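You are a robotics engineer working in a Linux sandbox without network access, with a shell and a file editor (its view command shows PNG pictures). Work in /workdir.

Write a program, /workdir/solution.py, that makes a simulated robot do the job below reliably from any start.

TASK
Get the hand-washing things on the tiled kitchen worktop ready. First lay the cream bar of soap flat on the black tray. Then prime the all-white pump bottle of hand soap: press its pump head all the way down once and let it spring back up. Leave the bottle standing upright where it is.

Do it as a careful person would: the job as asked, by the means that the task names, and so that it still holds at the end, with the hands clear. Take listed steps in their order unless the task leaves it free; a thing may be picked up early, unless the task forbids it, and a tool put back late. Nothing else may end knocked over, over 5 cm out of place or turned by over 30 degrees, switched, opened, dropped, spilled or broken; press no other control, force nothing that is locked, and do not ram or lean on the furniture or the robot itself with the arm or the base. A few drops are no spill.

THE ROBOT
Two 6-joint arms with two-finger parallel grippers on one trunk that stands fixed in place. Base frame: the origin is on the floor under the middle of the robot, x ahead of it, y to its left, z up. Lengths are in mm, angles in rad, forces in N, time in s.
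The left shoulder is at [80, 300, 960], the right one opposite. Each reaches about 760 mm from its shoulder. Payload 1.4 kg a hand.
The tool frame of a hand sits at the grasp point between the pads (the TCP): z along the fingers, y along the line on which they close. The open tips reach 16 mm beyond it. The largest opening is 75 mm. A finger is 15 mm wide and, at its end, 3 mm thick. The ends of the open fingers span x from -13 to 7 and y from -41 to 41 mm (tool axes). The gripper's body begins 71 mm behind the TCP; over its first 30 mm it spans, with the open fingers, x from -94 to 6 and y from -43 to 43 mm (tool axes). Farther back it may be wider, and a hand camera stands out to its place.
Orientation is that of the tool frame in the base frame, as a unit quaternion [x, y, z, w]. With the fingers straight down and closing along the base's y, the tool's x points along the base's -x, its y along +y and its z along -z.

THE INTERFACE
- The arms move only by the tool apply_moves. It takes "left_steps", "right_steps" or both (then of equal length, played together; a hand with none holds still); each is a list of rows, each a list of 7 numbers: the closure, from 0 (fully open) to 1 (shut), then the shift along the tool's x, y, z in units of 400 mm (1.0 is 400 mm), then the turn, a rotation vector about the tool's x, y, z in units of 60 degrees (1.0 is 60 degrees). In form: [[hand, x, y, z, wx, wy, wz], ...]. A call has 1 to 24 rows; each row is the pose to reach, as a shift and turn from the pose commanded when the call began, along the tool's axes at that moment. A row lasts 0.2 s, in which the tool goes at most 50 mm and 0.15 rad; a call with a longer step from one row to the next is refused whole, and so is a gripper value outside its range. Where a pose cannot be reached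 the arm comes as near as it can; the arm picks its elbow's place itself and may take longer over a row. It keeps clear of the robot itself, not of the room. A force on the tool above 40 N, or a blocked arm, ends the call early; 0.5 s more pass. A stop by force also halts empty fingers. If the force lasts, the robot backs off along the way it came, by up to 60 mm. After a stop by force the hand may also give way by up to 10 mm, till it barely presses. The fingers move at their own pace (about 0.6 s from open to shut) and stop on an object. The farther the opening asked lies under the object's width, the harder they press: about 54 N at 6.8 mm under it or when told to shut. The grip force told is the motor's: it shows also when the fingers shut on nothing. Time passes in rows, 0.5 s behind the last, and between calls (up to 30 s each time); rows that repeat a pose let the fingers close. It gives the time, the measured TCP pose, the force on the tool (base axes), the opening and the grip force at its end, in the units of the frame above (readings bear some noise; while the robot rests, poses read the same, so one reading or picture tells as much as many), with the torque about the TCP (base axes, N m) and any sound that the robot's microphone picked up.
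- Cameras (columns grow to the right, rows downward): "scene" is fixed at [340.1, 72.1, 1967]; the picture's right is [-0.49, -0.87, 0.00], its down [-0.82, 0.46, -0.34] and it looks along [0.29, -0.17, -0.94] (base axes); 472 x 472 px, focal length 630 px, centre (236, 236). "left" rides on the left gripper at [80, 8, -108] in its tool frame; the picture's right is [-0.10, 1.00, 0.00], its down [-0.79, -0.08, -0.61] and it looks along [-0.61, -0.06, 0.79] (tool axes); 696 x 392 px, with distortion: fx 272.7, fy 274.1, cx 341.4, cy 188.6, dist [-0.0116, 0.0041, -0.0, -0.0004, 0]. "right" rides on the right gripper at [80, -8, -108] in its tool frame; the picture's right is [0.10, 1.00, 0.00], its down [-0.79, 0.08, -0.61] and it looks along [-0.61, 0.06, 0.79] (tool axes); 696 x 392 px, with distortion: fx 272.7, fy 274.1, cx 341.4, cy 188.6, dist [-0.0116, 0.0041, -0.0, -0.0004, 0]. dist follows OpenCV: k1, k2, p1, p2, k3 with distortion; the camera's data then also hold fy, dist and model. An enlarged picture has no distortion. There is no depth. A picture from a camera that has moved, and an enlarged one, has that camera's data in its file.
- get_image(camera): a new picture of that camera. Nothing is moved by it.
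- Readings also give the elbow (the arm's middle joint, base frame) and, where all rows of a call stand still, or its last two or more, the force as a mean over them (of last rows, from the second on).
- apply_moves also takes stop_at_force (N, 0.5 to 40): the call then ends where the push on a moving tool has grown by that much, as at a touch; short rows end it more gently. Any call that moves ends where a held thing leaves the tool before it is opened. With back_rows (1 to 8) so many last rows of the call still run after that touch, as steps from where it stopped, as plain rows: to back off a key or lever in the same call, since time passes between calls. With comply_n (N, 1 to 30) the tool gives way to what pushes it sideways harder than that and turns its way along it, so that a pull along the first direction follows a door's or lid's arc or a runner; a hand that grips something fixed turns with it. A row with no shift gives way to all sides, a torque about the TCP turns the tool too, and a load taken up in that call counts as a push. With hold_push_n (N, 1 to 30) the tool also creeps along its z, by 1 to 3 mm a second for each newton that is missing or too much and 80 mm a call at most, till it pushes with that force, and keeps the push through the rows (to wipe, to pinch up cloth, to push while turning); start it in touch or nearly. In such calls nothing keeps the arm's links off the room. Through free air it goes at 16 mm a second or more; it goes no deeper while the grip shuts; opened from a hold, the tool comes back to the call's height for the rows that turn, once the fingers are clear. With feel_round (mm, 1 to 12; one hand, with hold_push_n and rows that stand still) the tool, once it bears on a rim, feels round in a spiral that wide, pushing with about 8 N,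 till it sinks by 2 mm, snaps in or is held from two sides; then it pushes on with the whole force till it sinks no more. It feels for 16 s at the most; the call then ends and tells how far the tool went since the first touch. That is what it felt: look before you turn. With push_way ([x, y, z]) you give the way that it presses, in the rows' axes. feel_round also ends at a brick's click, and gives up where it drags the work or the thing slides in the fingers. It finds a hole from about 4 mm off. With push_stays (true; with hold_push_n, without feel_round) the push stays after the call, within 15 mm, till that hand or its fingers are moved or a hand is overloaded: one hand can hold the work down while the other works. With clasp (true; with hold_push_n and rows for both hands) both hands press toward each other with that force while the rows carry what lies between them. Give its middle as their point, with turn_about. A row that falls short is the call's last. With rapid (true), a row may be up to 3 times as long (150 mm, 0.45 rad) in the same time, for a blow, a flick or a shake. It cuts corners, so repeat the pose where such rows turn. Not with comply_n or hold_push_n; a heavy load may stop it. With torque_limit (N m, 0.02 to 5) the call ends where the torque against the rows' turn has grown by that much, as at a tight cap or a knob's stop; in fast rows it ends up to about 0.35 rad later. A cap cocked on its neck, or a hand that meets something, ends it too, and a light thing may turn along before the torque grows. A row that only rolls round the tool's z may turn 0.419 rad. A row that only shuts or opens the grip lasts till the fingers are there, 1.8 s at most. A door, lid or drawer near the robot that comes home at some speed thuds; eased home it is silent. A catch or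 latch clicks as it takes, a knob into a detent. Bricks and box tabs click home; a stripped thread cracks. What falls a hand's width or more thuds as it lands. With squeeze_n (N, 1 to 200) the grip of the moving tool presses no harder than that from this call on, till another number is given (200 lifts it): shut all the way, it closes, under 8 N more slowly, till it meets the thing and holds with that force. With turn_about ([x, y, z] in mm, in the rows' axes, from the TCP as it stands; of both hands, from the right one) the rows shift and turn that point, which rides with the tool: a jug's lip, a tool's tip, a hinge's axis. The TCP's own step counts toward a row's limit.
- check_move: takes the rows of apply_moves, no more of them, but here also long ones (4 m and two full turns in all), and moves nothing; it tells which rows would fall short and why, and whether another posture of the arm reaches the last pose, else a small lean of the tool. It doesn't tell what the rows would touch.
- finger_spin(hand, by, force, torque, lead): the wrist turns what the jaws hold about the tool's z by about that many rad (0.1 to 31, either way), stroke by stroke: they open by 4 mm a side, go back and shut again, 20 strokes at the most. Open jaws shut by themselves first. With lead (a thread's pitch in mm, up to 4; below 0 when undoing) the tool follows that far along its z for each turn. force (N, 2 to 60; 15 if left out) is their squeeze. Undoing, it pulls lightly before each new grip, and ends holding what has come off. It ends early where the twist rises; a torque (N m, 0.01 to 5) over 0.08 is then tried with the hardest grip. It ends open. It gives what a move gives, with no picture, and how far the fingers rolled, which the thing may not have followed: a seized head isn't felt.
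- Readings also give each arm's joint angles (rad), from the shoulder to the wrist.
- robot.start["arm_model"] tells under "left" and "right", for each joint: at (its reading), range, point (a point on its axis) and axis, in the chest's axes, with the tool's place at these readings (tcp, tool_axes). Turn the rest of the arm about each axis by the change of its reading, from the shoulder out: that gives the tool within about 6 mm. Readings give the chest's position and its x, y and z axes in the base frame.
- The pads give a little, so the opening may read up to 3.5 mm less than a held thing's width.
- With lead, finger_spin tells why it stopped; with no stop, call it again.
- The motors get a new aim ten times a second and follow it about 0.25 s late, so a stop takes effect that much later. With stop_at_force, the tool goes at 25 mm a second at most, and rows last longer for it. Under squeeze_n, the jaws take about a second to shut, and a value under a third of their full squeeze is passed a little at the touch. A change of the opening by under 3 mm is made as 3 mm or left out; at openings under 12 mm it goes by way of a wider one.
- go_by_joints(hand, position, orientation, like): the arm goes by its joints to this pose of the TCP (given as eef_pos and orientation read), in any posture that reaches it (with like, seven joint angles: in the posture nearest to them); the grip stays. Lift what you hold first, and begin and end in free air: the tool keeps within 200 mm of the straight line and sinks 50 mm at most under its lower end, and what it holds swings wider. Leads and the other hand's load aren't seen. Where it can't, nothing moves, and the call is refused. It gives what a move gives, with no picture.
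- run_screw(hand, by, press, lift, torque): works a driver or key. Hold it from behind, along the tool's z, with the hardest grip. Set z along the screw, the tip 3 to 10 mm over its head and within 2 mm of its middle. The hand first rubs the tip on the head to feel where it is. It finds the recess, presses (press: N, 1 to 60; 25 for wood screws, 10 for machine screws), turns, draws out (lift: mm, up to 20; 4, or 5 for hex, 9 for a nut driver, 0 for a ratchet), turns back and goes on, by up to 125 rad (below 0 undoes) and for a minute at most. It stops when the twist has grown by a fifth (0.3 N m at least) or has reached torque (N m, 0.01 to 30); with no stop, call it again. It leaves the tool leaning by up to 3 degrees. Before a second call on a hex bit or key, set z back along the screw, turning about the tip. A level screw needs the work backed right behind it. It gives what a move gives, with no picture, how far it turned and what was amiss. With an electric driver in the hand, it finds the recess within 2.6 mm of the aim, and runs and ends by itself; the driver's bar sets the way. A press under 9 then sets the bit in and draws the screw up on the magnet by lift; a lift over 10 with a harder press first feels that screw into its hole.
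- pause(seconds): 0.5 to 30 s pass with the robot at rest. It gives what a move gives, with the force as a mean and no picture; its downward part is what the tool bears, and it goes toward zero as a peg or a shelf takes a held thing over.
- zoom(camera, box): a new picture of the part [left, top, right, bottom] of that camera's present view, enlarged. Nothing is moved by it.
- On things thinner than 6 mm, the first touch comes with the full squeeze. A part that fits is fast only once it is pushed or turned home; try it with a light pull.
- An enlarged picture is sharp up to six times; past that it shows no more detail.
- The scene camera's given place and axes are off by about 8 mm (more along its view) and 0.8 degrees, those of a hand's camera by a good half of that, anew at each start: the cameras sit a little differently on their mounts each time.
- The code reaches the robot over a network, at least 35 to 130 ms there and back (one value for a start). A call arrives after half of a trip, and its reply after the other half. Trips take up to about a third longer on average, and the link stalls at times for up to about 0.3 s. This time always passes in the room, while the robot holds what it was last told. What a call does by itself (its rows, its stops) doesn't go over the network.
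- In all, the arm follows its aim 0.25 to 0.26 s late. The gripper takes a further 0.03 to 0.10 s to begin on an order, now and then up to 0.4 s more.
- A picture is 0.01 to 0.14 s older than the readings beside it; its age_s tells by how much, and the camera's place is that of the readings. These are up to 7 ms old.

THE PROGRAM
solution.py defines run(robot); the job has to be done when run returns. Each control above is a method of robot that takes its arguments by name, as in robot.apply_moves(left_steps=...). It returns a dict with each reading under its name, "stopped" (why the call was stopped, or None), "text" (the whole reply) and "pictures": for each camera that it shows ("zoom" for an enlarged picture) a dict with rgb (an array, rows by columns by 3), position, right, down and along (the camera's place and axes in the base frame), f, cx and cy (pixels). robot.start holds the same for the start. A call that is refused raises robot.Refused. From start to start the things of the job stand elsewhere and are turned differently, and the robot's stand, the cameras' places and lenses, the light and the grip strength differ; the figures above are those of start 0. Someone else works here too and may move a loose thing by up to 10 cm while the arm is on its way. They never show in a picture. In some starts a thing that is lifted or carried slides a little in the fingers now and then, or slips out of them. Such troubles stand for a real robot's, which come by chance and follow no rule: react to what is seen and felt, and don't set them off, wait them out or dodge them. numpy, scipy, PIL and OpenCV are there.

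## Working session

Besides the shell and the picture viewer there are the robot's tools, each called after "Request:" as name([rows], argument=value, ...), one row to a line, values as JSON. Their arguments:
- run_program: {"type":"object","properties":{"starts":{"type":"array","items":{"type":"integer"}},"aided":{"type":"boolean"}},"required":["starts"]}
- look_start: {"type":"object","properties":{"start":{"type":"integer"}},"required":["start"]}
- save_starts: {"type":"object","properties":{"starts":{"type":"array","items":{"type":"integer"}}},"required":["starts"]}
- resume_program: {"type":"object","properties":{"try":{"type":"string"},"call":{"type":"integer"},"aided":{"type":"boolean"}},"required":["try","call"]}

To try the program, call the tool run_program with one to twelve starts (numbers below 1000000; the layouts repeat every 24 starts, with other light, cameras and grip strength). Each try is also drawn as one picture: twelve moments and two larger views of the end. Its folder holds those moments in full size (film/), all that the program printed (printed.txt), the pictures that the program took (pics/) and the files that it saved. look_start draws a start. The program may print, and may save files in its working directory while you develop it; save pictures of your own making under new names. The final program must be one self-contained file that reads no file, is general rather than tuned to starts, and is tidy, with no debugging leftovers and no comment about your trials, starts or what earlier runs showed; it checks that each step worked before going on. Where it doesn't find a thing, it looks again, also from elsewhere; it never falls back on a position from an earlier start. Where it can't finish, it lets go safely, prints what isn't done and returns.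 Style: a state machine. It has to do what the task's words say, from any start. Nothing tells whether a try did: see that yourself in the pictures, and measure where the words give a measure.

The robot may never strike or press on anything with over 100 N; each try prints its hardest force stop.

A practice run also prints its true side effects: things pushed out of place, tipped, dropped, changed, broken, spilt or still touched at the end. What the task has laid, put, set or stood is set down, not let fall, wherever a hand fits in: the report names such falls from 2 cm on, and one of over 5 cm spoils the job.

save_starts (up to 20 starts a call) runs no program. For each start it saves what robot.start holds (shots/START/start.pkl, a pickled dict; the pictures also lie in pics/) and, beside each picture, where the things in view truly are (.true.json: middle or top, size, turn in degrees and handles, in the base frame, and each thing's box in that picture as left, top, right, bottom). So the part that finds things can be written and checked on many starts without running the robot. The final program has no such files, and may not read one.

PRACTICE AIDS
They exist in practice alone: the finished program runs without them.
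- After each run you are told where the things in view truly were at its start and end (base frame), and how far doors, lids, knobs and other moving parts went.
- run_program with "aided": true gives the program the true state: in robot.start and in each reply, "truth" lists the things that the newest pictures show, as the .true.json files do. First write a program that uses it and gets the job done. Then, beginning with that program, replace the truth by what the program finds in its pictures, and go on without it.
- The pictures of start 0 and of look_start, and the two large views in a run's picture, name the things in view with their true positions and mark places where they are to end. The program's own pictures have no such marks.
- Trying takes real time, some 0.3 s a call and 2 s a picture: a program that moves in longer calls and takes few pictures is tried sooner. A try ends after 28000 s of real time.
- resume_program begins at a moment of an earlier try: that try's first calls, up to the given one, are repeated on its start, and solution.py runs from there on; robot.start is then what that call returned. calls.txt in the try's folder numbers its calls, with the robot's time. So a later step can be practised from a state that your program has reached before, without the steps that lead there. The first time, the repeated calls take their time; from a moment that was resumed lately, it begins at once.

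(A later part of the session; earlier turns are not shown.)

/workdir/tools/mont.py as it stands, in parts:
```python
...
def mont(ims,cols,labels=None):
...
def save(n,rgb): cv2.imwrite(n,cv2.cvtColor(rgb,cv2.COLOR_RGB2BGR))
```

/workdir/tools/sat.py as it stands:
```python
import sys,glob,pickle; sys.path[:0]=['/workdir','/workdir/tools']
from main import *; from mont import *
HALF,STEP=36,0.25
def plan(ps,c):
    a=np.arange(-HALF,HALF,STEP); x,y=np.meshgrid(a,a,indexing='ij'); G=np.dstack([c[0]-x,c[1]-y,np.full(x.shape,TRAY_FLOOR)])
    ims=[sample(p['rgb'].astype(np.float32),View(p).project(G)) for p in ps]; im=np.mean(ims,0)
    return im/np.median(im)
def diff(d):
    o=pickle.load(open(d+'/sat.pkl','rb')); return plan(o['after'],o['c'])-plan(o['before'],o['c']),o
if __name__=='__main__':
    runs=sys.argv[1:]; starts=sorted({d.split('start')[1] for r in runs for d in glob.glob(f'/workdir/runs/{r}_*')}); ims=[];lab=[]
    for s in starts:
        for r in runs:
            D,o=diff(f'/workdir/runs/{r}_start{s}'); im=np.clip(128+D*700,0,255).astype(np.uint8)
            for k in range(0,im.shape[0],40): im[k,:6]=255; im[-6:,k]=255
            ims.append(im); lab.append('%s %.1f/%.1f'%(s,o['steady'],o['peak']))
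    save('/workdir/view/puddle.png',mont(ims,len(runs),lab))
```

Request:
run_program(starts=[7207,7208,7211], aided=true)

```text
start 7207: the program ran to its end; ended at 81 s after 79 calls; force stops 0; side effects: none; picture: runs/081_start7207/film.png
truly, at the start (base frame, mm): bar of soap middle [662.0, 118.0, 892.0], turned -5.0 degrees; tea tray top [701.0, -107.0, 885.0], turned -91.0 degrees; hand soap pump middle [700.0, -149.0, 1050.0], slid to -0.0 (shut 0.0, open 13.0); left burner knob middle [507.0, -430.0, 780.0], turned to -0.0 degrees (shut 0.0, open 150.0); rear burner knob middle [507.0, -430.0, 700.0], turned to -0.0 degrees (shut 0.0, open 150.0); hand soap bottle middle [700.0, -157.0, 957.0], turned 179.0 degrees; lacquer tray middle [701.0, -107.0, 889.0], turned -91.0 degrees; chopstick drawer middle [702.0, -61.0, 767.0], slid to 0.0 (shut 0.0, open 400.0); right sink cupboard door middle [523.0, 448.0, 505.0], turned to 0.0 degrees (shut 0.0, open 100.0); fish grill drawer middle [602.0, -655.0, 704.0], slid to 0.0 (shut 0.0, open 320.0)
truly, at the end (base frame, mm): bar of soap middle [662.0, 118.0, 892.0], turned -5.0 degrees; tea tray top [701.0, -107.0, 885.0], turned -91.0 degrees; hand soap pump middle [700.0, -149.0, 1050.0], slid to -0.0 (shut 0.0, open 13.0); left burner knob middle [507.0, -430.0, 780.0], turned to -0.0 degrees (shut 0.0, open 150.0); rear burner knob middle [507.0, -430.0, 700.0], turned to -0.0 degrees (shut 0.0, open 150.0); hand soap bottle middle [700.0, -157.0, 957.0], turned 179.0 degrees; lacquer tray middle [701.0, -107.0, 889.0], turned -91.0 degrees
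truly, parts that move: hand soap pump slides from 0 (shut) to 13 (open) mm: -0 at the start, -0 to 1.4 on the way, -0 at the end; left burner knob turns from 0 (shut) to 150 (open) degrees: -0 at the start, -0 to -0 on the way, -0 at the end; rear burner knob turns from 0 (shut) to 150 (open) degrees: -0 at the start, -0 to -0 on the way, -0 at the end; chopstick drawer slides from 0 (shut) to 400 (open) mm: 0 at the start, 0 to 0 on the way, 0 at the end; right sink cupboard door turns from 0 (shut) to 100 (open) degrees: 0 at the start, 0 to 0 on the way, 0 at the end; fish grill drawer slides from 0 (shut) to 320 (open) mm: 0 at the start, 0 to 0 on the way, 0 at the end
steady 23.5 peak 25.0 stopped in row 12 (right hand): the arm was blocked (hand on something outside); the commanded pose is now the measured one

start 7208: the program ran to its end; ended at 81 s after 80 calls; force stops 0; side effects: none; picture: runs/081_start7208/film.png
truly, at the start (base frame, mm): bar of soap middle [769.0, 171.0, 892.0], turned -94.0 degrees; tea tray top [623.0, -199.0, 886.0], turned -55.0 degrees; hand soap pump middle [648.0, -233.0, 1051.0], slid to -0.0 (shut 0.0, open 13.0); left burner knob middle [507.0, -430.0, 780.0], turned to 0.0 degrees (shut 0.0, open 150.0); lacquer tray middle [623.0, -199.0, 890.0], turned -55.0 degrees; rear burner knob middle [507.0, -430.0, 700.0], turned to 0.0 degrees (shut 0.0, open 150.0); hand soap bottle middle [652.0, -240.0, 957.0], turned -145.0 degrees; chopstick drawer middle [702.0, -61.0, 767.0], slid to 0.0 (shut 0.0, open 400.0); right sink cupboard door middle [523.0, 448.0, 505.0], turned to 0.0 degrees (shut 0.0, open 100.0); fish grill drawer middle [602.0, -655.0, 704.0], slid to 0.0 (shut 0.0, open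 320.0)
truly, at the end (base frame, mm): bar of soap middle [769.0, 171.0, 892.0], turned -94.0 degrees; tea tray top [623.0, -199.0, 886.0], turned -55.0 degrees; hand soap pump middle [648.0, -233.0, 1051.0], slid to -0.0 (shut 0.0, open 13.0); left burner knob middle [507.0, -430.0, 780.0], turned to 0.0 degrees (shut 0.0, open 150.0); hand soap bottle middle [652.0, -240.0, 958.0], turned -145.0 degrees; lacquer tray middle [623.0, -199.0, 890.0], turned -55.0 degrees; rear burner knob middle [507.0, -430.0, 700.0], turned to 0.0 degrees (shut 0.0, open 150.0)
truly, parts that move: hand soap pump slides from 0 (shut) to 13 (open) mm: -0 at the start, -0 to 1.4 on the way, -0 at the end; left burner knob turns from 0 (shut) to 150 (open) degrees: 0 at the start, 0 to 0 on the way, 0 at the end; rear burner knob turns from 0 (shut) to 150 (open) degrees: 0 at the start, 0 to 0 on the way, 0 at the end; chopstick drawer slides from 0 (shut) to 400 (open) mm: 0 at the start, 0 to 0 on the way, 0 at the end; right sink cupboard door turns from 0 (shut) to 100 (open) degrees: 0 at the start, 0 to 0 on the way, 0 at the end; fish grill drawer slides from 0 (shut) to 320 (open) mm: 0 at the start, 0 to 0 on the way, 0 at the end
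steady 24.5 peak 25.0 None

start 7211: the program ran to its end; ended at 78 s after 78 calls; force stops 0; side effects: none; picture: runs/081_start7211/film.png
truly, at the start (base frame, mm): bar of soap middle [679.0, 39.0, 892.0], turned 127.0 degrees; tea tray top [636.0, -213.0, 886.0], turned -6.0 degrees; hand soap pump middle [678.0, -218.0, 1051.0], slid to -0.0 (shut 0.0, open 13.0); left burner knob middle [507.0, -430.0, 780.0], turned to 0.0 degrees (shut 0.0, open 150.0); rear burner knob middle [507.0, -430.0, 700.0], turned to -0.0 degrees (shut 0.0, open 150.0); lacquer tray middle [636.0, -213.0, 890.0], turned -6.0 degrees; hand soap bottle middle [686.0, -219.0, 957.0], turned -96.0 degrees; chopstick drawer middle [702.0, -61.0, 767.0], slid to 0.0 (shut 0.0, open 400.0); right sink cupboard door middle [523.0, 448.0, 505.0], turned to 0.0 degrees (shut 0.0, open 100.0); fish grill drawer middle [602.0, -655.0, 704.0], slid to 0.0 (shut 0.0, open 320.0)
truly, at the end (base frame, mm): bar of soap middle [679.0, 39.0, 892.0], turned 127.0 degrees; tea tray top [636.0, -213.0, 886.0], turned -6.0 degrees; hand soap pump middle [678.0, -218.0, 1051.0], slid to -0.0 (shut 0.0, open 13.0); left burner knob middle [507.0, -430.0, 780.0], turned to 0.0 degrees (shut 0.0, open 150.0); lacquer tray middle [636.0, -213.0, 890.0], turned -6.0 degrees; rear burner knob middle [507.0, -430.0, 700.0], turned to -0.0 degrees (shut 0.0, open 150.0); hand soap bottle middle [686.0, -219.0, 957.0], turned -96.0 degrees
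truly, parts that move: hand soap pump slides from 0 (shut) to 13 (open) mm: -0 at the start, -0 to 2.1 on the way, -0 at the end; left burner knob turns from 0 (shut) to 150 (open) degrees: 0 at the start, 0 to 0 on the way, 0 at the end; rear burner knob turns from 0 (shut) to 150 (open) degrees: -0 at the start, -0 to -0 on the way, -0 at the end; chopstick drawer slides from 0 (shut) to 400 (open) mm: 0 at the start, 0 to 0 on the way, 0 at the end; right sink cupboard door turns from 0 (shut) to 100 (open) degrees: 0 at the start, 0 to 0 on the way, 0 at the end; fish grill drawer slides from 0 (shut) to 320 (open) mm: 0 at the start, 0 to 0 on the way, 0 at the end
steady 24.3 peak 25.0 None
```

```bash
cd /workdir && cp solution_v2.py solution.py && cat > tools/sat2.py <<'EOF'
from sat import *
def circle(D,after):
    m=cv2.GaussianBlur(np.linalg.norm(cv2.GaussianBlur(D,(0,0),2.0),axis=-1),(0,0),1)
    hid=cv2.dilate((after.mean(-1)>2.6).astype(np.uint8),np.ones((3,3)))
    n,lab,st,_=cv2.connectedComponentsWithStats(hid); big=np.isin(lab,[i for i in range(1,n) if st[i,4]>2500])
    big=cv2.dilate(big.astype(np.uint8),np.ones((25,25)))>0
    level_=np.median(m[~big]); m=np.clip(m/level_,0,3.0); t=np.linspace(0,2*np.pi,90,endpoint=False); U=np.c_[np.cos(t),np.sin(t)]
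    best=(-9,)
    for cx in range(100,190,2):
        for cy in range(100,190,2):
            r=np.arange(44,84,1.0)[:,None,None]; a,b=[np.array([cx,cy])+(r+k)*U for k in(-3,5)]
            f=lambda im,p: im[np.clip(p[...,1].round().astype(int),0,287),np.clip(p[...,0].round().astype(int),0,287)]
            ok=~(f(big,a)|f(big,b)); s=((f(m,a)-f(m,b))*ok).sum(1)/np.sqrt(np.maximum(ok.sum(1),25))
            if s.max()>best[0]: best=(s.max(),cx,cy,r[s.argmax(),0,0])
    return best[1:]
ims=[];lab=[]
for d in [f'/workdir/runs/{r}_start{s}' for s in(7217,7220,7222) for r in('080','079','078')]+sorted(glob.glob('/workdir/runs/081_*')):
    D,o=diff(d); cx,cy,r=circle(D,plan(o['before'],o['c']))
    im=np.clip(128+D*700,0,255).astype(np.uint8); cv2.circle(im,(cx,cy),int(r),(255,0,0),1)
    ims.append(im); lab.append('%s %.0f/%.0f N %.1f mm'%(d[-4:],o['steady'],o['peak'],2*r*STEP)); print(lab[-1])
save('/workdir/view/puddle.png',mont(ims,3,lab))
EOF
cd tools && python3 sat2.py
```

```text
7217 12/16 N 27.0 mm
7217 16/21 N 33.5 mm
7217 18/25 N 32.5 mm
7220 11/16 N 27.0 mm
7220 14/21 N 31.0 mm
7220 17/25 N 24.5 mm
7222 11/16 N 32.5 mm
7222 14/21 N 33.5 mm
7222 17/25 N 37.0 mm
7207 24/25 N 36.0 mm
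7208 24/25 N 29.0 mm
7211 24/25 N 27.5 mm
```

View /workdir/view/puddle.png

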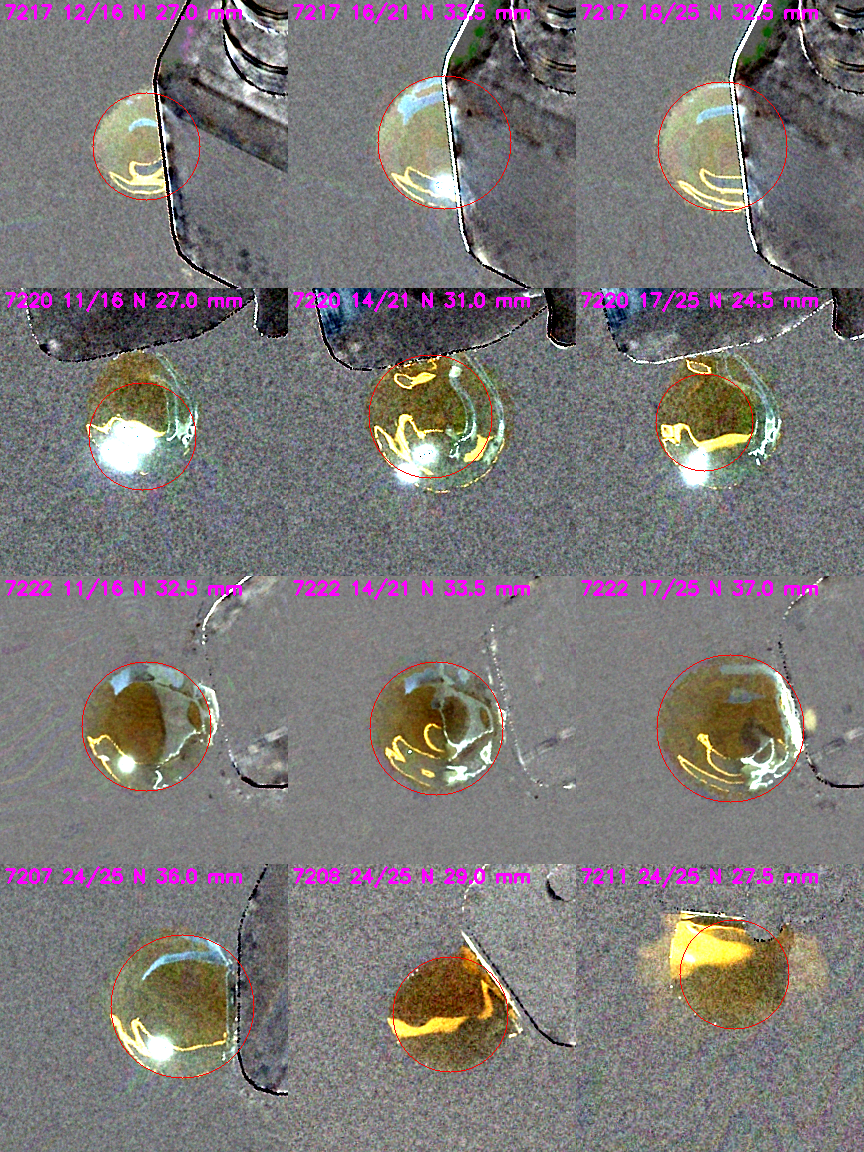

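```bash
cd /workdir && grep -l "hold_push_n\|push_stays\|comply_n" *.py tools/*.py parts*/*.py runs/*/solution.py 2>/dev/null | head -20; echo ---; grep -n "hold_push_n\|push_stays\|comply_n" *.py tools/*.py | head -20; echo ---; cat exp_force.py; cat exp_top.py; python3 - <<'EOF'
import pickle,glob,sys
sys.path.insert(0,'/workdir'); import main
n=0
for f in sorted(glob.glob('/workdir/runs/*/log.pkl')):
    pass
EOF
grep -l "hold_push" runs/*/trace.txt runs/*/printed.txt 2>/dev/null | head
```

```text
runs/008_start0/solution.py
runs/011_start0/solution.py
runs/026_start0/solution.py
---
---
import sys
sys.path.insert(0,'/workdir')
import dev,main
from main import *
def exp(robot):
    J=Job(robot); J.prepare(); J.survey(); J.calibrate(); J.survey(); J.aim(); J.touch()
    arm=J.arm; k=arm.kinematics; h=arm.hand
    touch,contact=arm.pose(),J.pump.contact; top=float(press_force(arm,arm.q,contact))
    dev.say('M plan top %.1f'%top,'q',np.degrees(arm.q),'dist %.0f'%k.distance(touch))
    def aims(F):
        F=np.asarray(F,float); sunk=arm.readings(raised(touch,-np.minimum(F-TOUCH_FORCE,PUMP_STROKE-1)))
        return sunk+k.give(sunk,-F,contact)
    g=abs(k.give(arm.q,1.0,contact)[3]); last=TOUCH_FORCE
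    for F in np.array([0.07,0.10,0.125])/g:
        st=arm.send(aims(np.r_[(last+F)/2,[F]*5])); last=F; r=robot.last
        dev.say('M static %.1f'%F,'pump',robot.truth['hand soap pump']['now'],'mean',r.get(h+'_mean force'),(st or '')[:20])
        if st: return
    st=arm.send(aims(np.linspace(last,TOUCH_FORCE,5)))
    F=np.interp(range(1,25),[0,9],[TOUCH_FORCE,top]); A=aims(F)
    p0,R0=k.forward(arm.aim); p,R=k.forward(k.bent(A))
    rows=np.c_[np.full(len(p),arm.closure),(p-p0)@R0/400,rotvec(R0.T@R)/(60*DEG)]
    dev.say('M check',robot.check_move(**{h+'_steps':rows.tolist()})['text'][:300].replace('\n',' | '))
    st=arm.send(A); r=robot.last
    dev.say('M held %.1f'%top,'mean',r.get(h+'_mean force'),'pump',robot.truth['hand soap pump']['now'],(st or '')[:20],(arm.pose()-touch)*dev.P6)
def run(robot):
    dev.run(robot,exp)
import sys
sys.path.insert(0,'/workdir')
import dev,main,pickle
from main import *
def exp(robot):
    J=Job(robot); J.prepare(); J.survey(); J.calibrate(); J.survey(); J.aim(); J.touch()
    arm=J.arm; k=arm.kinematics; h=arm.hand
    def stroke(tag,tail):
        touch,contact=arm.pose(),J.pump.contact
        steady=float(steady_force(arm,arm.q,contact)); peak=min(PRESS_FORCE,1.5*steady)
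        F=np.r_[np.interp(range(1,12),[0,9],[TOUCH_FORCE,steady]),[steady+t*(peak-steady) for t in tail]]
        sunk=arm.readings(raised(touch,-np.minimum(F-TOUCH_FORCE,PUMP_STROKE-1)))
        t0=robot.pause(seconds=0.5)['clock']
        st=arm.send(sunk+k.give(sunk,-F,contact),rapid=True); r=robot.last
        dev.say('M',tag,'steady %.1f peak %.1f'%(steady,peak),'mean',r.get(h+'_mean force'),'t %.2f'%(r['clock']-t0),len(F),(st or 'ok')[11:18],dev.tr(robot,'hand soap bottle'))
        if st: arm.note(robot.pause(seconds=1))
        arm.rise(raised(touch,20)); arm.settle(J.over_pump(0,18),3); J.touch()
    for _ in range(2):
        stroke('no peak  ',[0.03,0,0])
        stroke('after top',[1,0,0])
    stroke('up to top',[1,1])
    arm.rise(raised(arm.pose(),25))
def run(robot):
    dev.run(robot,exp)
```

```bash
cd /workdir && for r in 008 011 026; do echo "== $r"; grep -n "hold_push_n\|push_stays\|comply_n" runs/${r}_start0/solution.py; head -c 2500 runs/${r}_start0/printed.txt; ls runs/${r}_start0; done; echo; cat runs/026_start0/solution.py | head -60
```

```text
== 008
18:        r=x.shift(h,[0,0,0],hold=9,hold_push_n=22,push_way=(x.pose(h)[1].T@[0,0,-1]).tolist()); x.img(h); say('   pump',truth(x.last,'hand soap pump')['now'],truth(x.last,'hand soap bottle')['tilt'],r[h+'_torque'],r[h+'_joint angles']); say([l for l in r['text'].split('\n') if not l.startswith(('left_','right_','chest'))])
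calls.txt
film
film.png
log.pkl
pics
printed.txt
solution.py
trace.txt
== 011
19:    rep(x.up('T1',robot.apply_moves(right_steps=pressrows(x,h,F,drop=np.minimum(13,np.array(F))),hold_push_n=18,push_way=way,push_stays=True),h))
22:    rep(x.up('T2',robot.apply_moves(right_steps=[[1,0,0,0,0,0,0]]*15,hold_push_n=18,push_way=way,push_stays=True),h))
calls.txt
film
film.png
log.pkl
pics
printed.txt
solution.py
trace.txt
== 026
11:    for F,opt in ((4.5,dict(push_stays=True)),(8,dict(push_stays=True)),(8,dict())):
18:        st=arm.send(aims,hold_push_n=F,push_way=way,**opt); show(f'hold {F} {opt}')
calls.txt
film
film.png
log.pkl
pics
printed.txt
solution.py
trace.txt

import sys
sys.path.insert(0,'/workdir')
import dev,pickle,main
from main import *
def exp(robot):
    J=Job(robot); J.prepare(); J.survey(); J.calibrate(); J.aim()
    arm,(pose,head)=J.arm,J.goal; K=arm.kinematics
    def show(tag):
        r=robot.last; dev.say(tag,r['stopped'],r['clock'],'pose',(arm.pose()-pose)*dev.P6,'F',r['right_force'],[l for l in r['text'].split('\n') if not l.startswith(('left_','right_','chest','clock','stops')) and 'allow a turn' not in l],{k:v for k,v in r.items() if 'mean' in k and 'left' not in k})
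        arm.picture(); dev.say('     pump',robot.truth['hand soap pump'].get('now'),robot.truth['hand soap bottle'].get('tilt'))
    for F,opt in ((4.5,dict(push_stays=True)),(8,dict(push_stays=True)),(8,dict())):
        arm.move(raised(pose,15),stride=10); arm.go=None
        arm.move(raised(pose,6),stride=5)
        resting=arm.readings(pose); arm.follow([resting+K.give(resting,-2.0)],8); show('touch')
        touch=arm.pose(); shares=np.r_[np.linspace(0,1,5)[1:],1,1,1]
        sunk=arm.readings(raised(touch,-max(F-3.2,0)*shares)); aims=sunk+K.give(sunk,-(2+(F-2)*shares))
        way=(K.forward(arm.aim)[1].T@[0,0,-1]).tolist()
        st=arm.send(aims,hold_push_n=F,push_way=way,**opt); show(f'hold {F} {opt}')
        arm.note(robot.pause(seconds=1)); show('pause')
        arm.follow([resting+K.give(resting,1.0)],20); show('released')
def run(robot):
    dev.run(robot,exp)
```

```bash
cd /workdir && for r in 008 011; do echo "== $r"; tail -n 40 runs/${r}_start0/trace.txt | cut -c1-330; done; echo == 026; tail -n 20 runs/026_start0/trace.txt | cut -c1-400; cat runs/011_start0/solution.py | cut -c1-220
```

```text
== 008
move None 5.0 [736.4, -153.6, 1069.1] tilt 74.1 F [7.2, 1.8, 3.0]  op 0.0 []
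move None 6.2 [734.5, -154.3, 1053.8] tilt 72.8 F [-3.7, -0.3, 0.3] [-0.99, -0.06, 0.89] op 0.0 []
   pump -0.0 0 [-0.09, 0.03, 0.02] [0.213, 0.885, 0.0, 0.766, 0.22, 1.574, 0.003]
move None 7.4 [735.1, -153.9, 1049.1] tilt 73.2 F [0.8, 0.4, 1.7] [2.12, 0.42, 2.55] op 0.0 []
   pump -0.0 0 [-0.05, 0.04, -0.02] [0.215, 0.88, 0.0, 0.801, 0.183, 1.574, 0.003]
move None 8.7 [735.9, -153.0, 1043.0] tilt 73.5 F [-0.9, -0.3, 2.8] [1.58, 0.21, 2.25] op 0.0 []
   pump -0.0 0 [-0.04, 0.03, -0.01] [0.215, 0.874, 0.0, 0.841, 0.143, 1.574, 0.003]
move None 9.9 [737.5, -152.9, 1042.0] tilt 74.8 F [0.7, 0.4, 2.0] [2.55, 0.67, 2.82] op 0.0 []
   pump -0.0 0 [-0.02, 0.03, 0.03] [0.215, 0.867, 0.0, 0.876, 0.091, 1.574, 0.003]
move None 11.1 [739.1, -152.8, 1040.5] tilt 76.2 F [3.1, 0.6, 2.2] [4.79, 1.01, 3.56] op 0.0 []
   pump 0.3 0 [-0.03, 0.02, -0.02] [0.215, 0.86, 0.0, 0.916, 0.037, 1.574, 0.003]
move None 12.3 [740.8, -152.8, 1039.4] tilt 77.4 F [2.4, 1.0, 3.3] [3.52, 0.76, 3.74] op 0.0 []
   pump 0.7 0 [-0.03, -0.02, -0.01] [0.213, 0.855, 0.0, 0.948, -0.012, 1.574, 0.003]
move None 13.6 [741.9, -153.2, 1038.4] tilt 78.2 F [0.9, 0.2, 3.4] [0.3, 0.16, 3.78] op 0.0 []
   pump 1.1 0 [-0.07, 0.02, -0.04] [0.213, 0.853, 0.0, 0.969, -0.044, 1.574, 0.003]
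move None 14.8 [742.6, -152.9, 1037.1] tilt 79.4 F [2.0, 1.1, 3.8] [2.67, 0.75, 4.88] op 0.0 []
   pump 1.5 0 [-0.04, 0.01, 0.01] [0.213, 0.85, 0.0, 1.002, -0.094, 1.574, 0.003]
move None 16.0 [743.8, -152.5, 1035.6] tilt 80.9 F [3.5, 1.5, 4.3] [5.06, 1.1, 5.28] op 0.0 []
   pump 2.2 0 [-0.06, -0.04, -0.04] [0.213, 0.845, 0.0, 1.038, -0.154, 1.574, 0.003]
move stopped in row 3 (right hand): the arm was blocked (hand on something outside); the commanded pose is now the measured one 17.8 [745.9, -152.4, 1040.8] tilt 83.2 F [1.5, -0.5, -0.1] [2.36, 0.81, 5.0] op 0.0 []
   pump -0.0 0 [0.02, -0.12, -0.03] [0.213, 0.843, 0.0, 1.058, -0.211, 1.576, 0.003]
move stopped in row 10 (right hand): the arm was blocked; the commanded pose is now the measured one 20.9 [746.0, -152.6, 1112.3] tilt 78.5 F [5.9, 1.4, -0.3]  op 0.0 ['right hand out of reach, approached as far as the arm canrow 10 (row 10: the arm is stretched; short by 10.0 mm and 0.0 rad)']
move None 21.9 [736.4, -153.3, 1099.0] tilt 76.0 F [-13.3, -3.0, -5.8]  op 0.0 []
move None 22.9 [732.8, -153.8, 1059.6] tilt 73.4 F [-13.7, -3.3, -4.1]  op 0.0 []
move None 25.5 [736.3, -153.4, 1014.0] tilt 75.1 F [-0.5, -0.4, 4.1] [-1.41, -0.28, 2.69] op 0.0 []
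   pump -0.0 2 [0.02, 0.02, -0.05] [0.213, 0.853, 0.0, 1.019, -0.045, 1.569, 0.002]
['clock: 25.5', "right joints allow a turn about the tool's z of: [1.92, -1.92]", 'stops so far: 2']
move stopped in row 10 (right hand): the arm was blocked (hand on something outside); the commanded pose is now the measured one 28.6 [746.3, -151.0, 1014.1] tilt 85.4 F [1.6, 0.0, -0.2] [-0.14, 0.0, 6.74] op 0.0 []
   pump -0.0 5 [0.03, -0.11, -0.01] [0.213, 0.86, 0.0, 1.168, -0.377, 1.571, 0.003]
['clock: 28.6', "right joints allow a turn about the tool's z of: [1.92, -1.92]", 'stops so far: 3', 'stopped in row 10 (right hand): the arm was blocked (hand on something outside); the commanded pose is now the measured one']
move stopped in row 10 (right hand): the arm was blocked (hand on something outside); the commanded pose is now the measured one 31.8 [750.7, -150.8, 1011.1] tilt 93.0 F [0.9, 0.1, -0.1] [0.17, 0.19, 4.72] op 0.0 []
   pump -0.0 5 [-0.02, -0.09, -0.04] [0.213, 0.895, 0.0, 1.248, -0.627, 1.573, 0.003]
['clock: 31.8', "right joints allow a turn about the tool's z of: [1.92, -1.92]", 'stops so far: 4', 'stopped in row 10 (right hand): the arm was blocked (hand on something outside); the commanded pose is now the measured one']
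move stopped in row 10 (right hand): the arm was blocked (hand on something outside); the commanded pose is now the measured one 34.9 [753.4, -150.0, 1010.2] tilt 101.2 F [1.7, 1.1, -0.5] [-0.48, -0.19, 4.47] op 0.0 []
   pump -0.0 5 [-0.02, -0.05, 0.01] [0.213, 0.958, 0.0, 1.283, -0.866, 1.573, 0.003]
['clock: 34.9', "right joints allow a turn about the tool's z of: [1.92, -1.92]", 'stops so far: 5', 'stopped in row 10 (right hand): the arm was blocked (hand on something outside); the commanded pose is now the measured one']
move stopped in row 10 (right hand): the arm was blocked (hand on something outside); the commanded pose is now the measured one 38.0 [751.7, -149.5, 1009.1] tilt 109.6 F [1.1, 0.6, -0.9] [-2.49, -0.29, 4.48] op 0.0 []
   pump -0.0 4 [0.05, -0.12, -0.03] [0.215, 1.037, 0.0, 1.288, -1.096, 1.569, 0.003]
['clock: 38.0', "right joints allow a turn about the tool's z of: [1.92, -1.92]", 'stops so far: 6', 'stopped in row 10 (right hand): the arm was blocked (hand on something outside); the commanded pose is now the measured one']
move None 40.7 [755.4, -147.8, 1112.9] tilt 108.0 F [-4.6, -1.9, -2.9]  op 0.0 []
== 011
move None 1.4 [398.1, -302.2, 982.3] tilt 0.4 F [-3.9, 0.3, -3.4]  op 0.0 []
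go None 2.8 [602.9, -183.1, 1080.3] tilt 81.7 F [7.7, 1.2, 0.3]  op 0.0 []
move None 4.3 [739.9, -152.7, 1083.8] tilt 81.8 F [-6.5, -1.8, -2.2]  op 0.0 []
move None 5.5 [743.0, -152.7, 1083.4] tilt 82.7 F [0.2, 0.6, 1.2] [0.79, 0.4, 2.24] op 0.0 []
move None 7.0 [745.1, -153.4, 1061.0] tilt 82.5 F [-0.4, 0.4, 1.9] [0.74, 0.32, 2.35] op 0.0 []
move None 9.2 [745.1, -152.4, 1038.5] tilt 82.3 F [-0.8, -0.9, 1.7] [-0.85, -0.19, 2.03] op 0.0 []
T1 stopped in row 14 (right hand): the arm was blocked (hand on something outside); the commanded pose is now the measured one 12.5 [746.7, -152.1, 1031.1] tilt 92.1 F [-17.9, -3.0, 0.4] [-5.19, -1.28, 20.49] op 0.0 []
['stopped in row 14 (right hand): the arm was blocked (hand on something outside); the commanded pose is now the measured one']
   pump 1.7 4
pause None 14.2 [754.0, -151.0, 1035.4] tilt 91.9 F [0.7, 0.4, 0.3] [-0.1, 0.19, 0.29] op 0.0 []
[]
   pump 1.6 5
move None 16.2 [743.8, -152.8, 1044.9] tilt 75.6 F [-0.2, 0.0, -0.3] [-4.57, -0.94, -2.22] op 0.0 []
move None 17.5 [743.0, -153.0, 1044.1] tilt 80.1 F [0.3, 0.4, -2.6] [3.06, 0.82, -1.54] op 0.0 []
move None 18.9 [745.5, -151.8, 1050.0] tilt 83.6 F [5.3, 1.6, 1.5] [7.62, 1.75, 1.71] op 0.0 []
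T2 stopped in row 15 (right hand): the arm was blocked (hand on something outside); the commanded pose is now the measured one 23.0 [752.4, -151.5, 1040.6] tilt 93.7 F [1.3, -0.3, -0.3] [0.78, 0.12, 4.39] op 0.0 []
['stopped in row 15 (right hand): the arm was blocked (hand on something outside); the commanded pose is now the measured one']
   pump -0.0 0
pause None 25.6 [752.3, -151.4, 1040.0] tilt 93.6 F [1.2, 0.3, -0.1] [0.8, 0.19, -0.3] op 0.0 []
[]
   pump -0.0 0
move None 27.4 [748.2, -152.2, 1059.5] tilt 80.1 F [4.8, 0.8, -0.6] [0.31, 0.28, -1.48] op 0.0 []
move None 28.6 [742.6, -153.3, 1061.7] tilt 81.7 F [2.3, 0.7, 0.0] [6.23, 1.22, 0.3] op 0.0 []
move None 30.7 [741.6, -152.7, 1048.7] tilt 83.0 F [2.0, -0.1, 1.4] [0.31, -0.24, 1.4] op 0.0 []
T3 stopped in row 15 (right hand): the arm was blocked (hand on something outside); the commanded pose is now the measured one 44.8 [740.7, -149.5, 1033.0] tilt 85.2 F [-12.0, -3.4, 1.1]  op 0.0 []
['stopped in row 15 (right hand): the arm was blocked (hand on something outside); the commanded pose is now the measured one']
   pump 0.0 4
move None 46.8 [735.5, -153.8, 1024.2] tilt 71.0 F [-3.3, -1.1, -1.5] [-7.89, -1.72, -3.57] op 0.0 []
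move None 48.5 [751.3, -150.9, 1076.0] tilt 85.5 F [6.8, 0.9, 0.8] [8.24, 2.0, 1.19] op 0.0 []
move None 51.3 [744.4, -153.7, 1042.9] tilt 83.0 F [4.0, 2.0, 1.1] [4.75, 1.61, 0.6] op 0.0 []
move None 52.3 [743.9, -153.0, 1077.9] tilt 81.6 F [7.6, 1.9, 0.2]  op 0.0 []
move None 53.8 [622.9, -179.2, 1081.3] tilt 81.8 F [2.2, 0.8, -0.6]  op 0.0 []
== 026
released None 75.1 pose [ 0.   1.2  0.2 -0.1  2.4 -0.1] F [4.4, -0.2, -0.1] [] {}
     pump -0.0 0
touch None 81.1 pose [-0.3  1.5 -3.3  0.   1.8 -0. ] F [0.5, -0.1, 2.0] [] {}
     pump 1.4 0
   STOP 68 stopped in row 7 (right hand): the arm was blocked (hand on something outside); the commanded pose is now the 
hold 8 {'push_stays': True} stopped in row 7 (right hand): the arm was blocked (hand on something outside); the commanded pose is now the measured one 83.6 pose [ 3.1  1.7  0.5  0.   6.6 -0.2] F [2.3, 0.2, 1.8] ['stopped in row 7 (right hand): the arm was blocked (hand on something outside); the commanded pose is now the measured one'] {'right_mean force': [-1.45, -0.44, 9.51]}
     pump 0.5 0
pause None 85.2 pose [ 2.5  1.6 -2.2  0.   6.  -0.2] F [2.5, 0.0, -0.9] [] {'right_mean force': [2.1, 0.42, 0.27]}
     pump 0.2 0
released None 87.1 pose [-0.7  0.5 -0.6 -0.  -0.5  0.1] F [-9.6, -2.0, -2.7] [] {}
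     pump -0.0 0
touch None 93.6 pose [-2.5  0.6 -2.5  0.2 -1.1 -0.1] F [-0.5, 0.4, 2.5] [] {}
     pump 1.1 0
   STOP 78 stopped in row 7 (right hand): the arm was blocked (hand on something outside); the commanded pose is now the 
hold 8 {} stopped in row 7 (right hand): the arm was blocked (hand on something outside); the commanded pose is now the measured one 96.2 pose [-1.6  0.9 -0.4  0.2  1.2 -0. ] F [3.3, 0.4, 1.0] ['stopped in row 7 (right hand): the arm was blocked (hand on something outside); the commanded pose is now the measured one'] {'right_mean force': [2.2, 0.35, 9.34]}
     pump 0.3 0
pause None 97.8 pose [-1.8  0.9 -0.7  0.2  1.1 -0. ] F [2.1, 1.1, 0.4] [] {'right_mean force': [3.2, 0.71, 0.55]}
     pump 0.2 0
released None 99.2 pose [-2.5  0.7  2.   0.2 -0.6  0. ] F [-5.1, -1.3, -1.6] [] {}
     pump -0.0 0
import sys
sys.path.insert(0,'/workdir')
from xp import *
def run(robot):
    x=X(robot); h='right'
    pump=np.array([727.8,-136.7,1057])+[20,-15,-24]
    x.shift(h,[0,0,100],cl=1)
    az=azim(h,pump); R=pose(az,82); u=np.array([np.cos(np.radians(az)),np.sin(np.radians(az)),0])
    x.go(h,pump-u*150+[0,0,50],R)
    x.move(h,pump-u*4+[0,0,45],R)
    def seat():
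        x.move(h,pump-u*4+[0,0,45],R,step=10,hold=2)
        x.move(h,pump-u*4+[0,0,25],R,step=10,hold=2)
        x.move(h,pump-u*4+[0,0,3],R,step=5,hold=2)
    def rep(r):
        say(extra(r)); x.img(h); say('   pump',truth(x.last,'hand soap pump')['now'],truth(x.last,'hand soap bottle')['tilt'])
    F=list(np.linspace(0,18,13)[1:])+[18]*6
    seat(); way=(x.pose(h)[1].T@[0,0,-1]).tolist()
    rep(x.up('T1',robot.apply_moves(right_steps=pressrows(x,h,F,drop=np.minimum(13,np.array(F))),hold_push_n=18,push_way=way,push_stays=True),h))
    rep(x.up('pause',robot.pause(seconds=1),h))
    seat()
    rep(x.up('T2',robot.apply_moves(right_steps=[[1,0,0,0,0,0,0]]*15,hold_push_n=18,push_way=way,push_stays=True),h))
    rep(x.up('pause',robot.pause(seconds=2),h))
    F=list(np.linspace(0,30,19)[1:])
    seat(); rows=pressrows(x,h,F,drop=np.minimum(13,np.array(F)))
    back=[[1,*(np.array(rows[-1][1:4])-np.array(way)*k*10/400).tolist(),*rows[-1][4:]] for k in(1,2,3)]
    rep(x.up('T3',robot.apply_moves(right_steps=rows+back,stop_at_force=25,back_rows=3),h))
    seat(); x.shift(h,[0,0,50]); x.shift(h,-u*120); x.zoomat([729,-190,885],100)
    x.save()
```

```bash
cd /workdir && ls runs/075_start7222/film runs/081_start7207/film; cat runs/081_start7207/calls.txt | awk '{printf "%s:%s ", $1,$2}'; echo; ls runs | grep -v "_start[0-9]*$" | head
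```

```text
runs/075_start7222/film:
00_0s.png
01_15s.png
02_30s.png
03_40s.png
04_53s.png
05_72s.png
06_80s.png
07_101s.png
08_115s.png
09_133s.png
10_153s.png
11_169s.png

runs/081_start7207/film:
00_0s.png
01_4s.png
02_13s.png
03_23s.png
04_29s.png
05_38s.png
06_47s.png
07_59s.png
08_64s.png
09_69s.png
10_80s.png
11_81s.png
1:1.4 2:2.6 3:2.6 4:4.0 5:4.1 6:4.3 7:5.0 8:5.1 9:5.2 10:5.9 11:6.0 12:6.5 13:6.7 14:7.0 15:7.3 16:7.3 17:7.4 18:7.5 19:7.5 20:7.6 21:9.8 22:13.4 23:13.4 24:17.5 25:17.6 26:23.0 27:23.8 28:26.1 29:26.2 30:28.6 31:28.7 32:30.6 33:30.6 34:33.6 35:33.7 36:37.5 37:38.2 38:38.3 39:38.9 40:39.0 41:39.4 42:39.7 43:39.9 44:40.2 45:40.6 46:40.8 47:40.8 48:40.9 49:41.0 50:41.0 51:43.2 52:46.7 53:46.8 54:49.0 55:49.0 56:50.7 57:51.8 58:51.9 59:53.9 60:54.0 61:56.7 62:56.7 63:58.6 64:60.8 65:60.9 66:63.9 67:65.5 68:67.4 69:69.2 70:70.8 71:71.9 72:74.9 73:79.6 74:80.4 75:80.4 76:80.5 77:80.5 78:80.6 79:80.7 
```

View /workdir/runs/081_start7207/film.png

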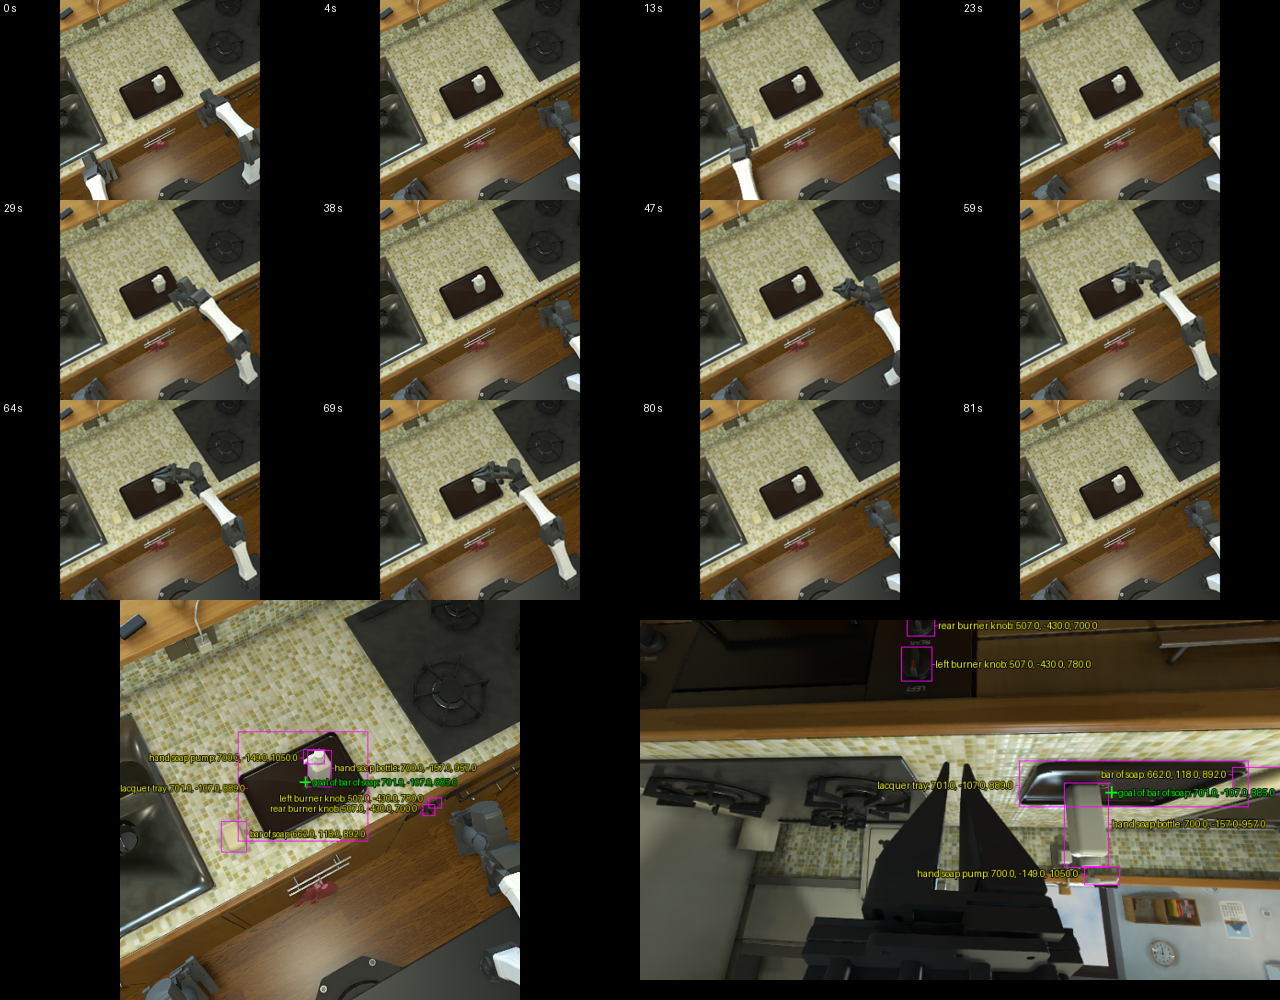

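```bash
cd /workdir && cp solution_v2.py solution.py && md5sum solution.py && cat tools/margins.py
```

```text
7c22c6066818f6d8aa8a8798de2fadb5  solution.py
import sys,pickle,glob,os
sys.path.insert(0,'/workdir')
from main import *
out=[]
for d in sorted(sum([glob.glob(f'/workdir/runs/{n}*') for n in sys.argv[1:]],[])):
    L=pickle.load(open(d+'/log.pkl','rb')); T={}
    for e in L:
        r=e[1] if e[0]=='start' else e[3] if e[0]=='call' else {}
        for t in r.get('truth') or []: T[t['name']]=t
    P=lambda n: np.r_[T[n]['centre'][:2],T[n]['yaw']*DEG]
    if T['bar of soap']['centre'][2]<895: continue
    lay=Layout(P('lacquer tray'),P('hand soap bottle')); o=soap_outline(P('bar of soap'))
    s=int(d.split('start')[-1]); out.append((round(-lay.off_tray(o).max()-TRAY_WALL),s%24,round(lay.off_bottle(o).min()),T['bar of soap']['tilt']))
print('(inside wall, layout, from bottle, tilt)',sorted(out)[:16],len(out),'least from bottle',sorted(o[2] for o in out)[:5])
```

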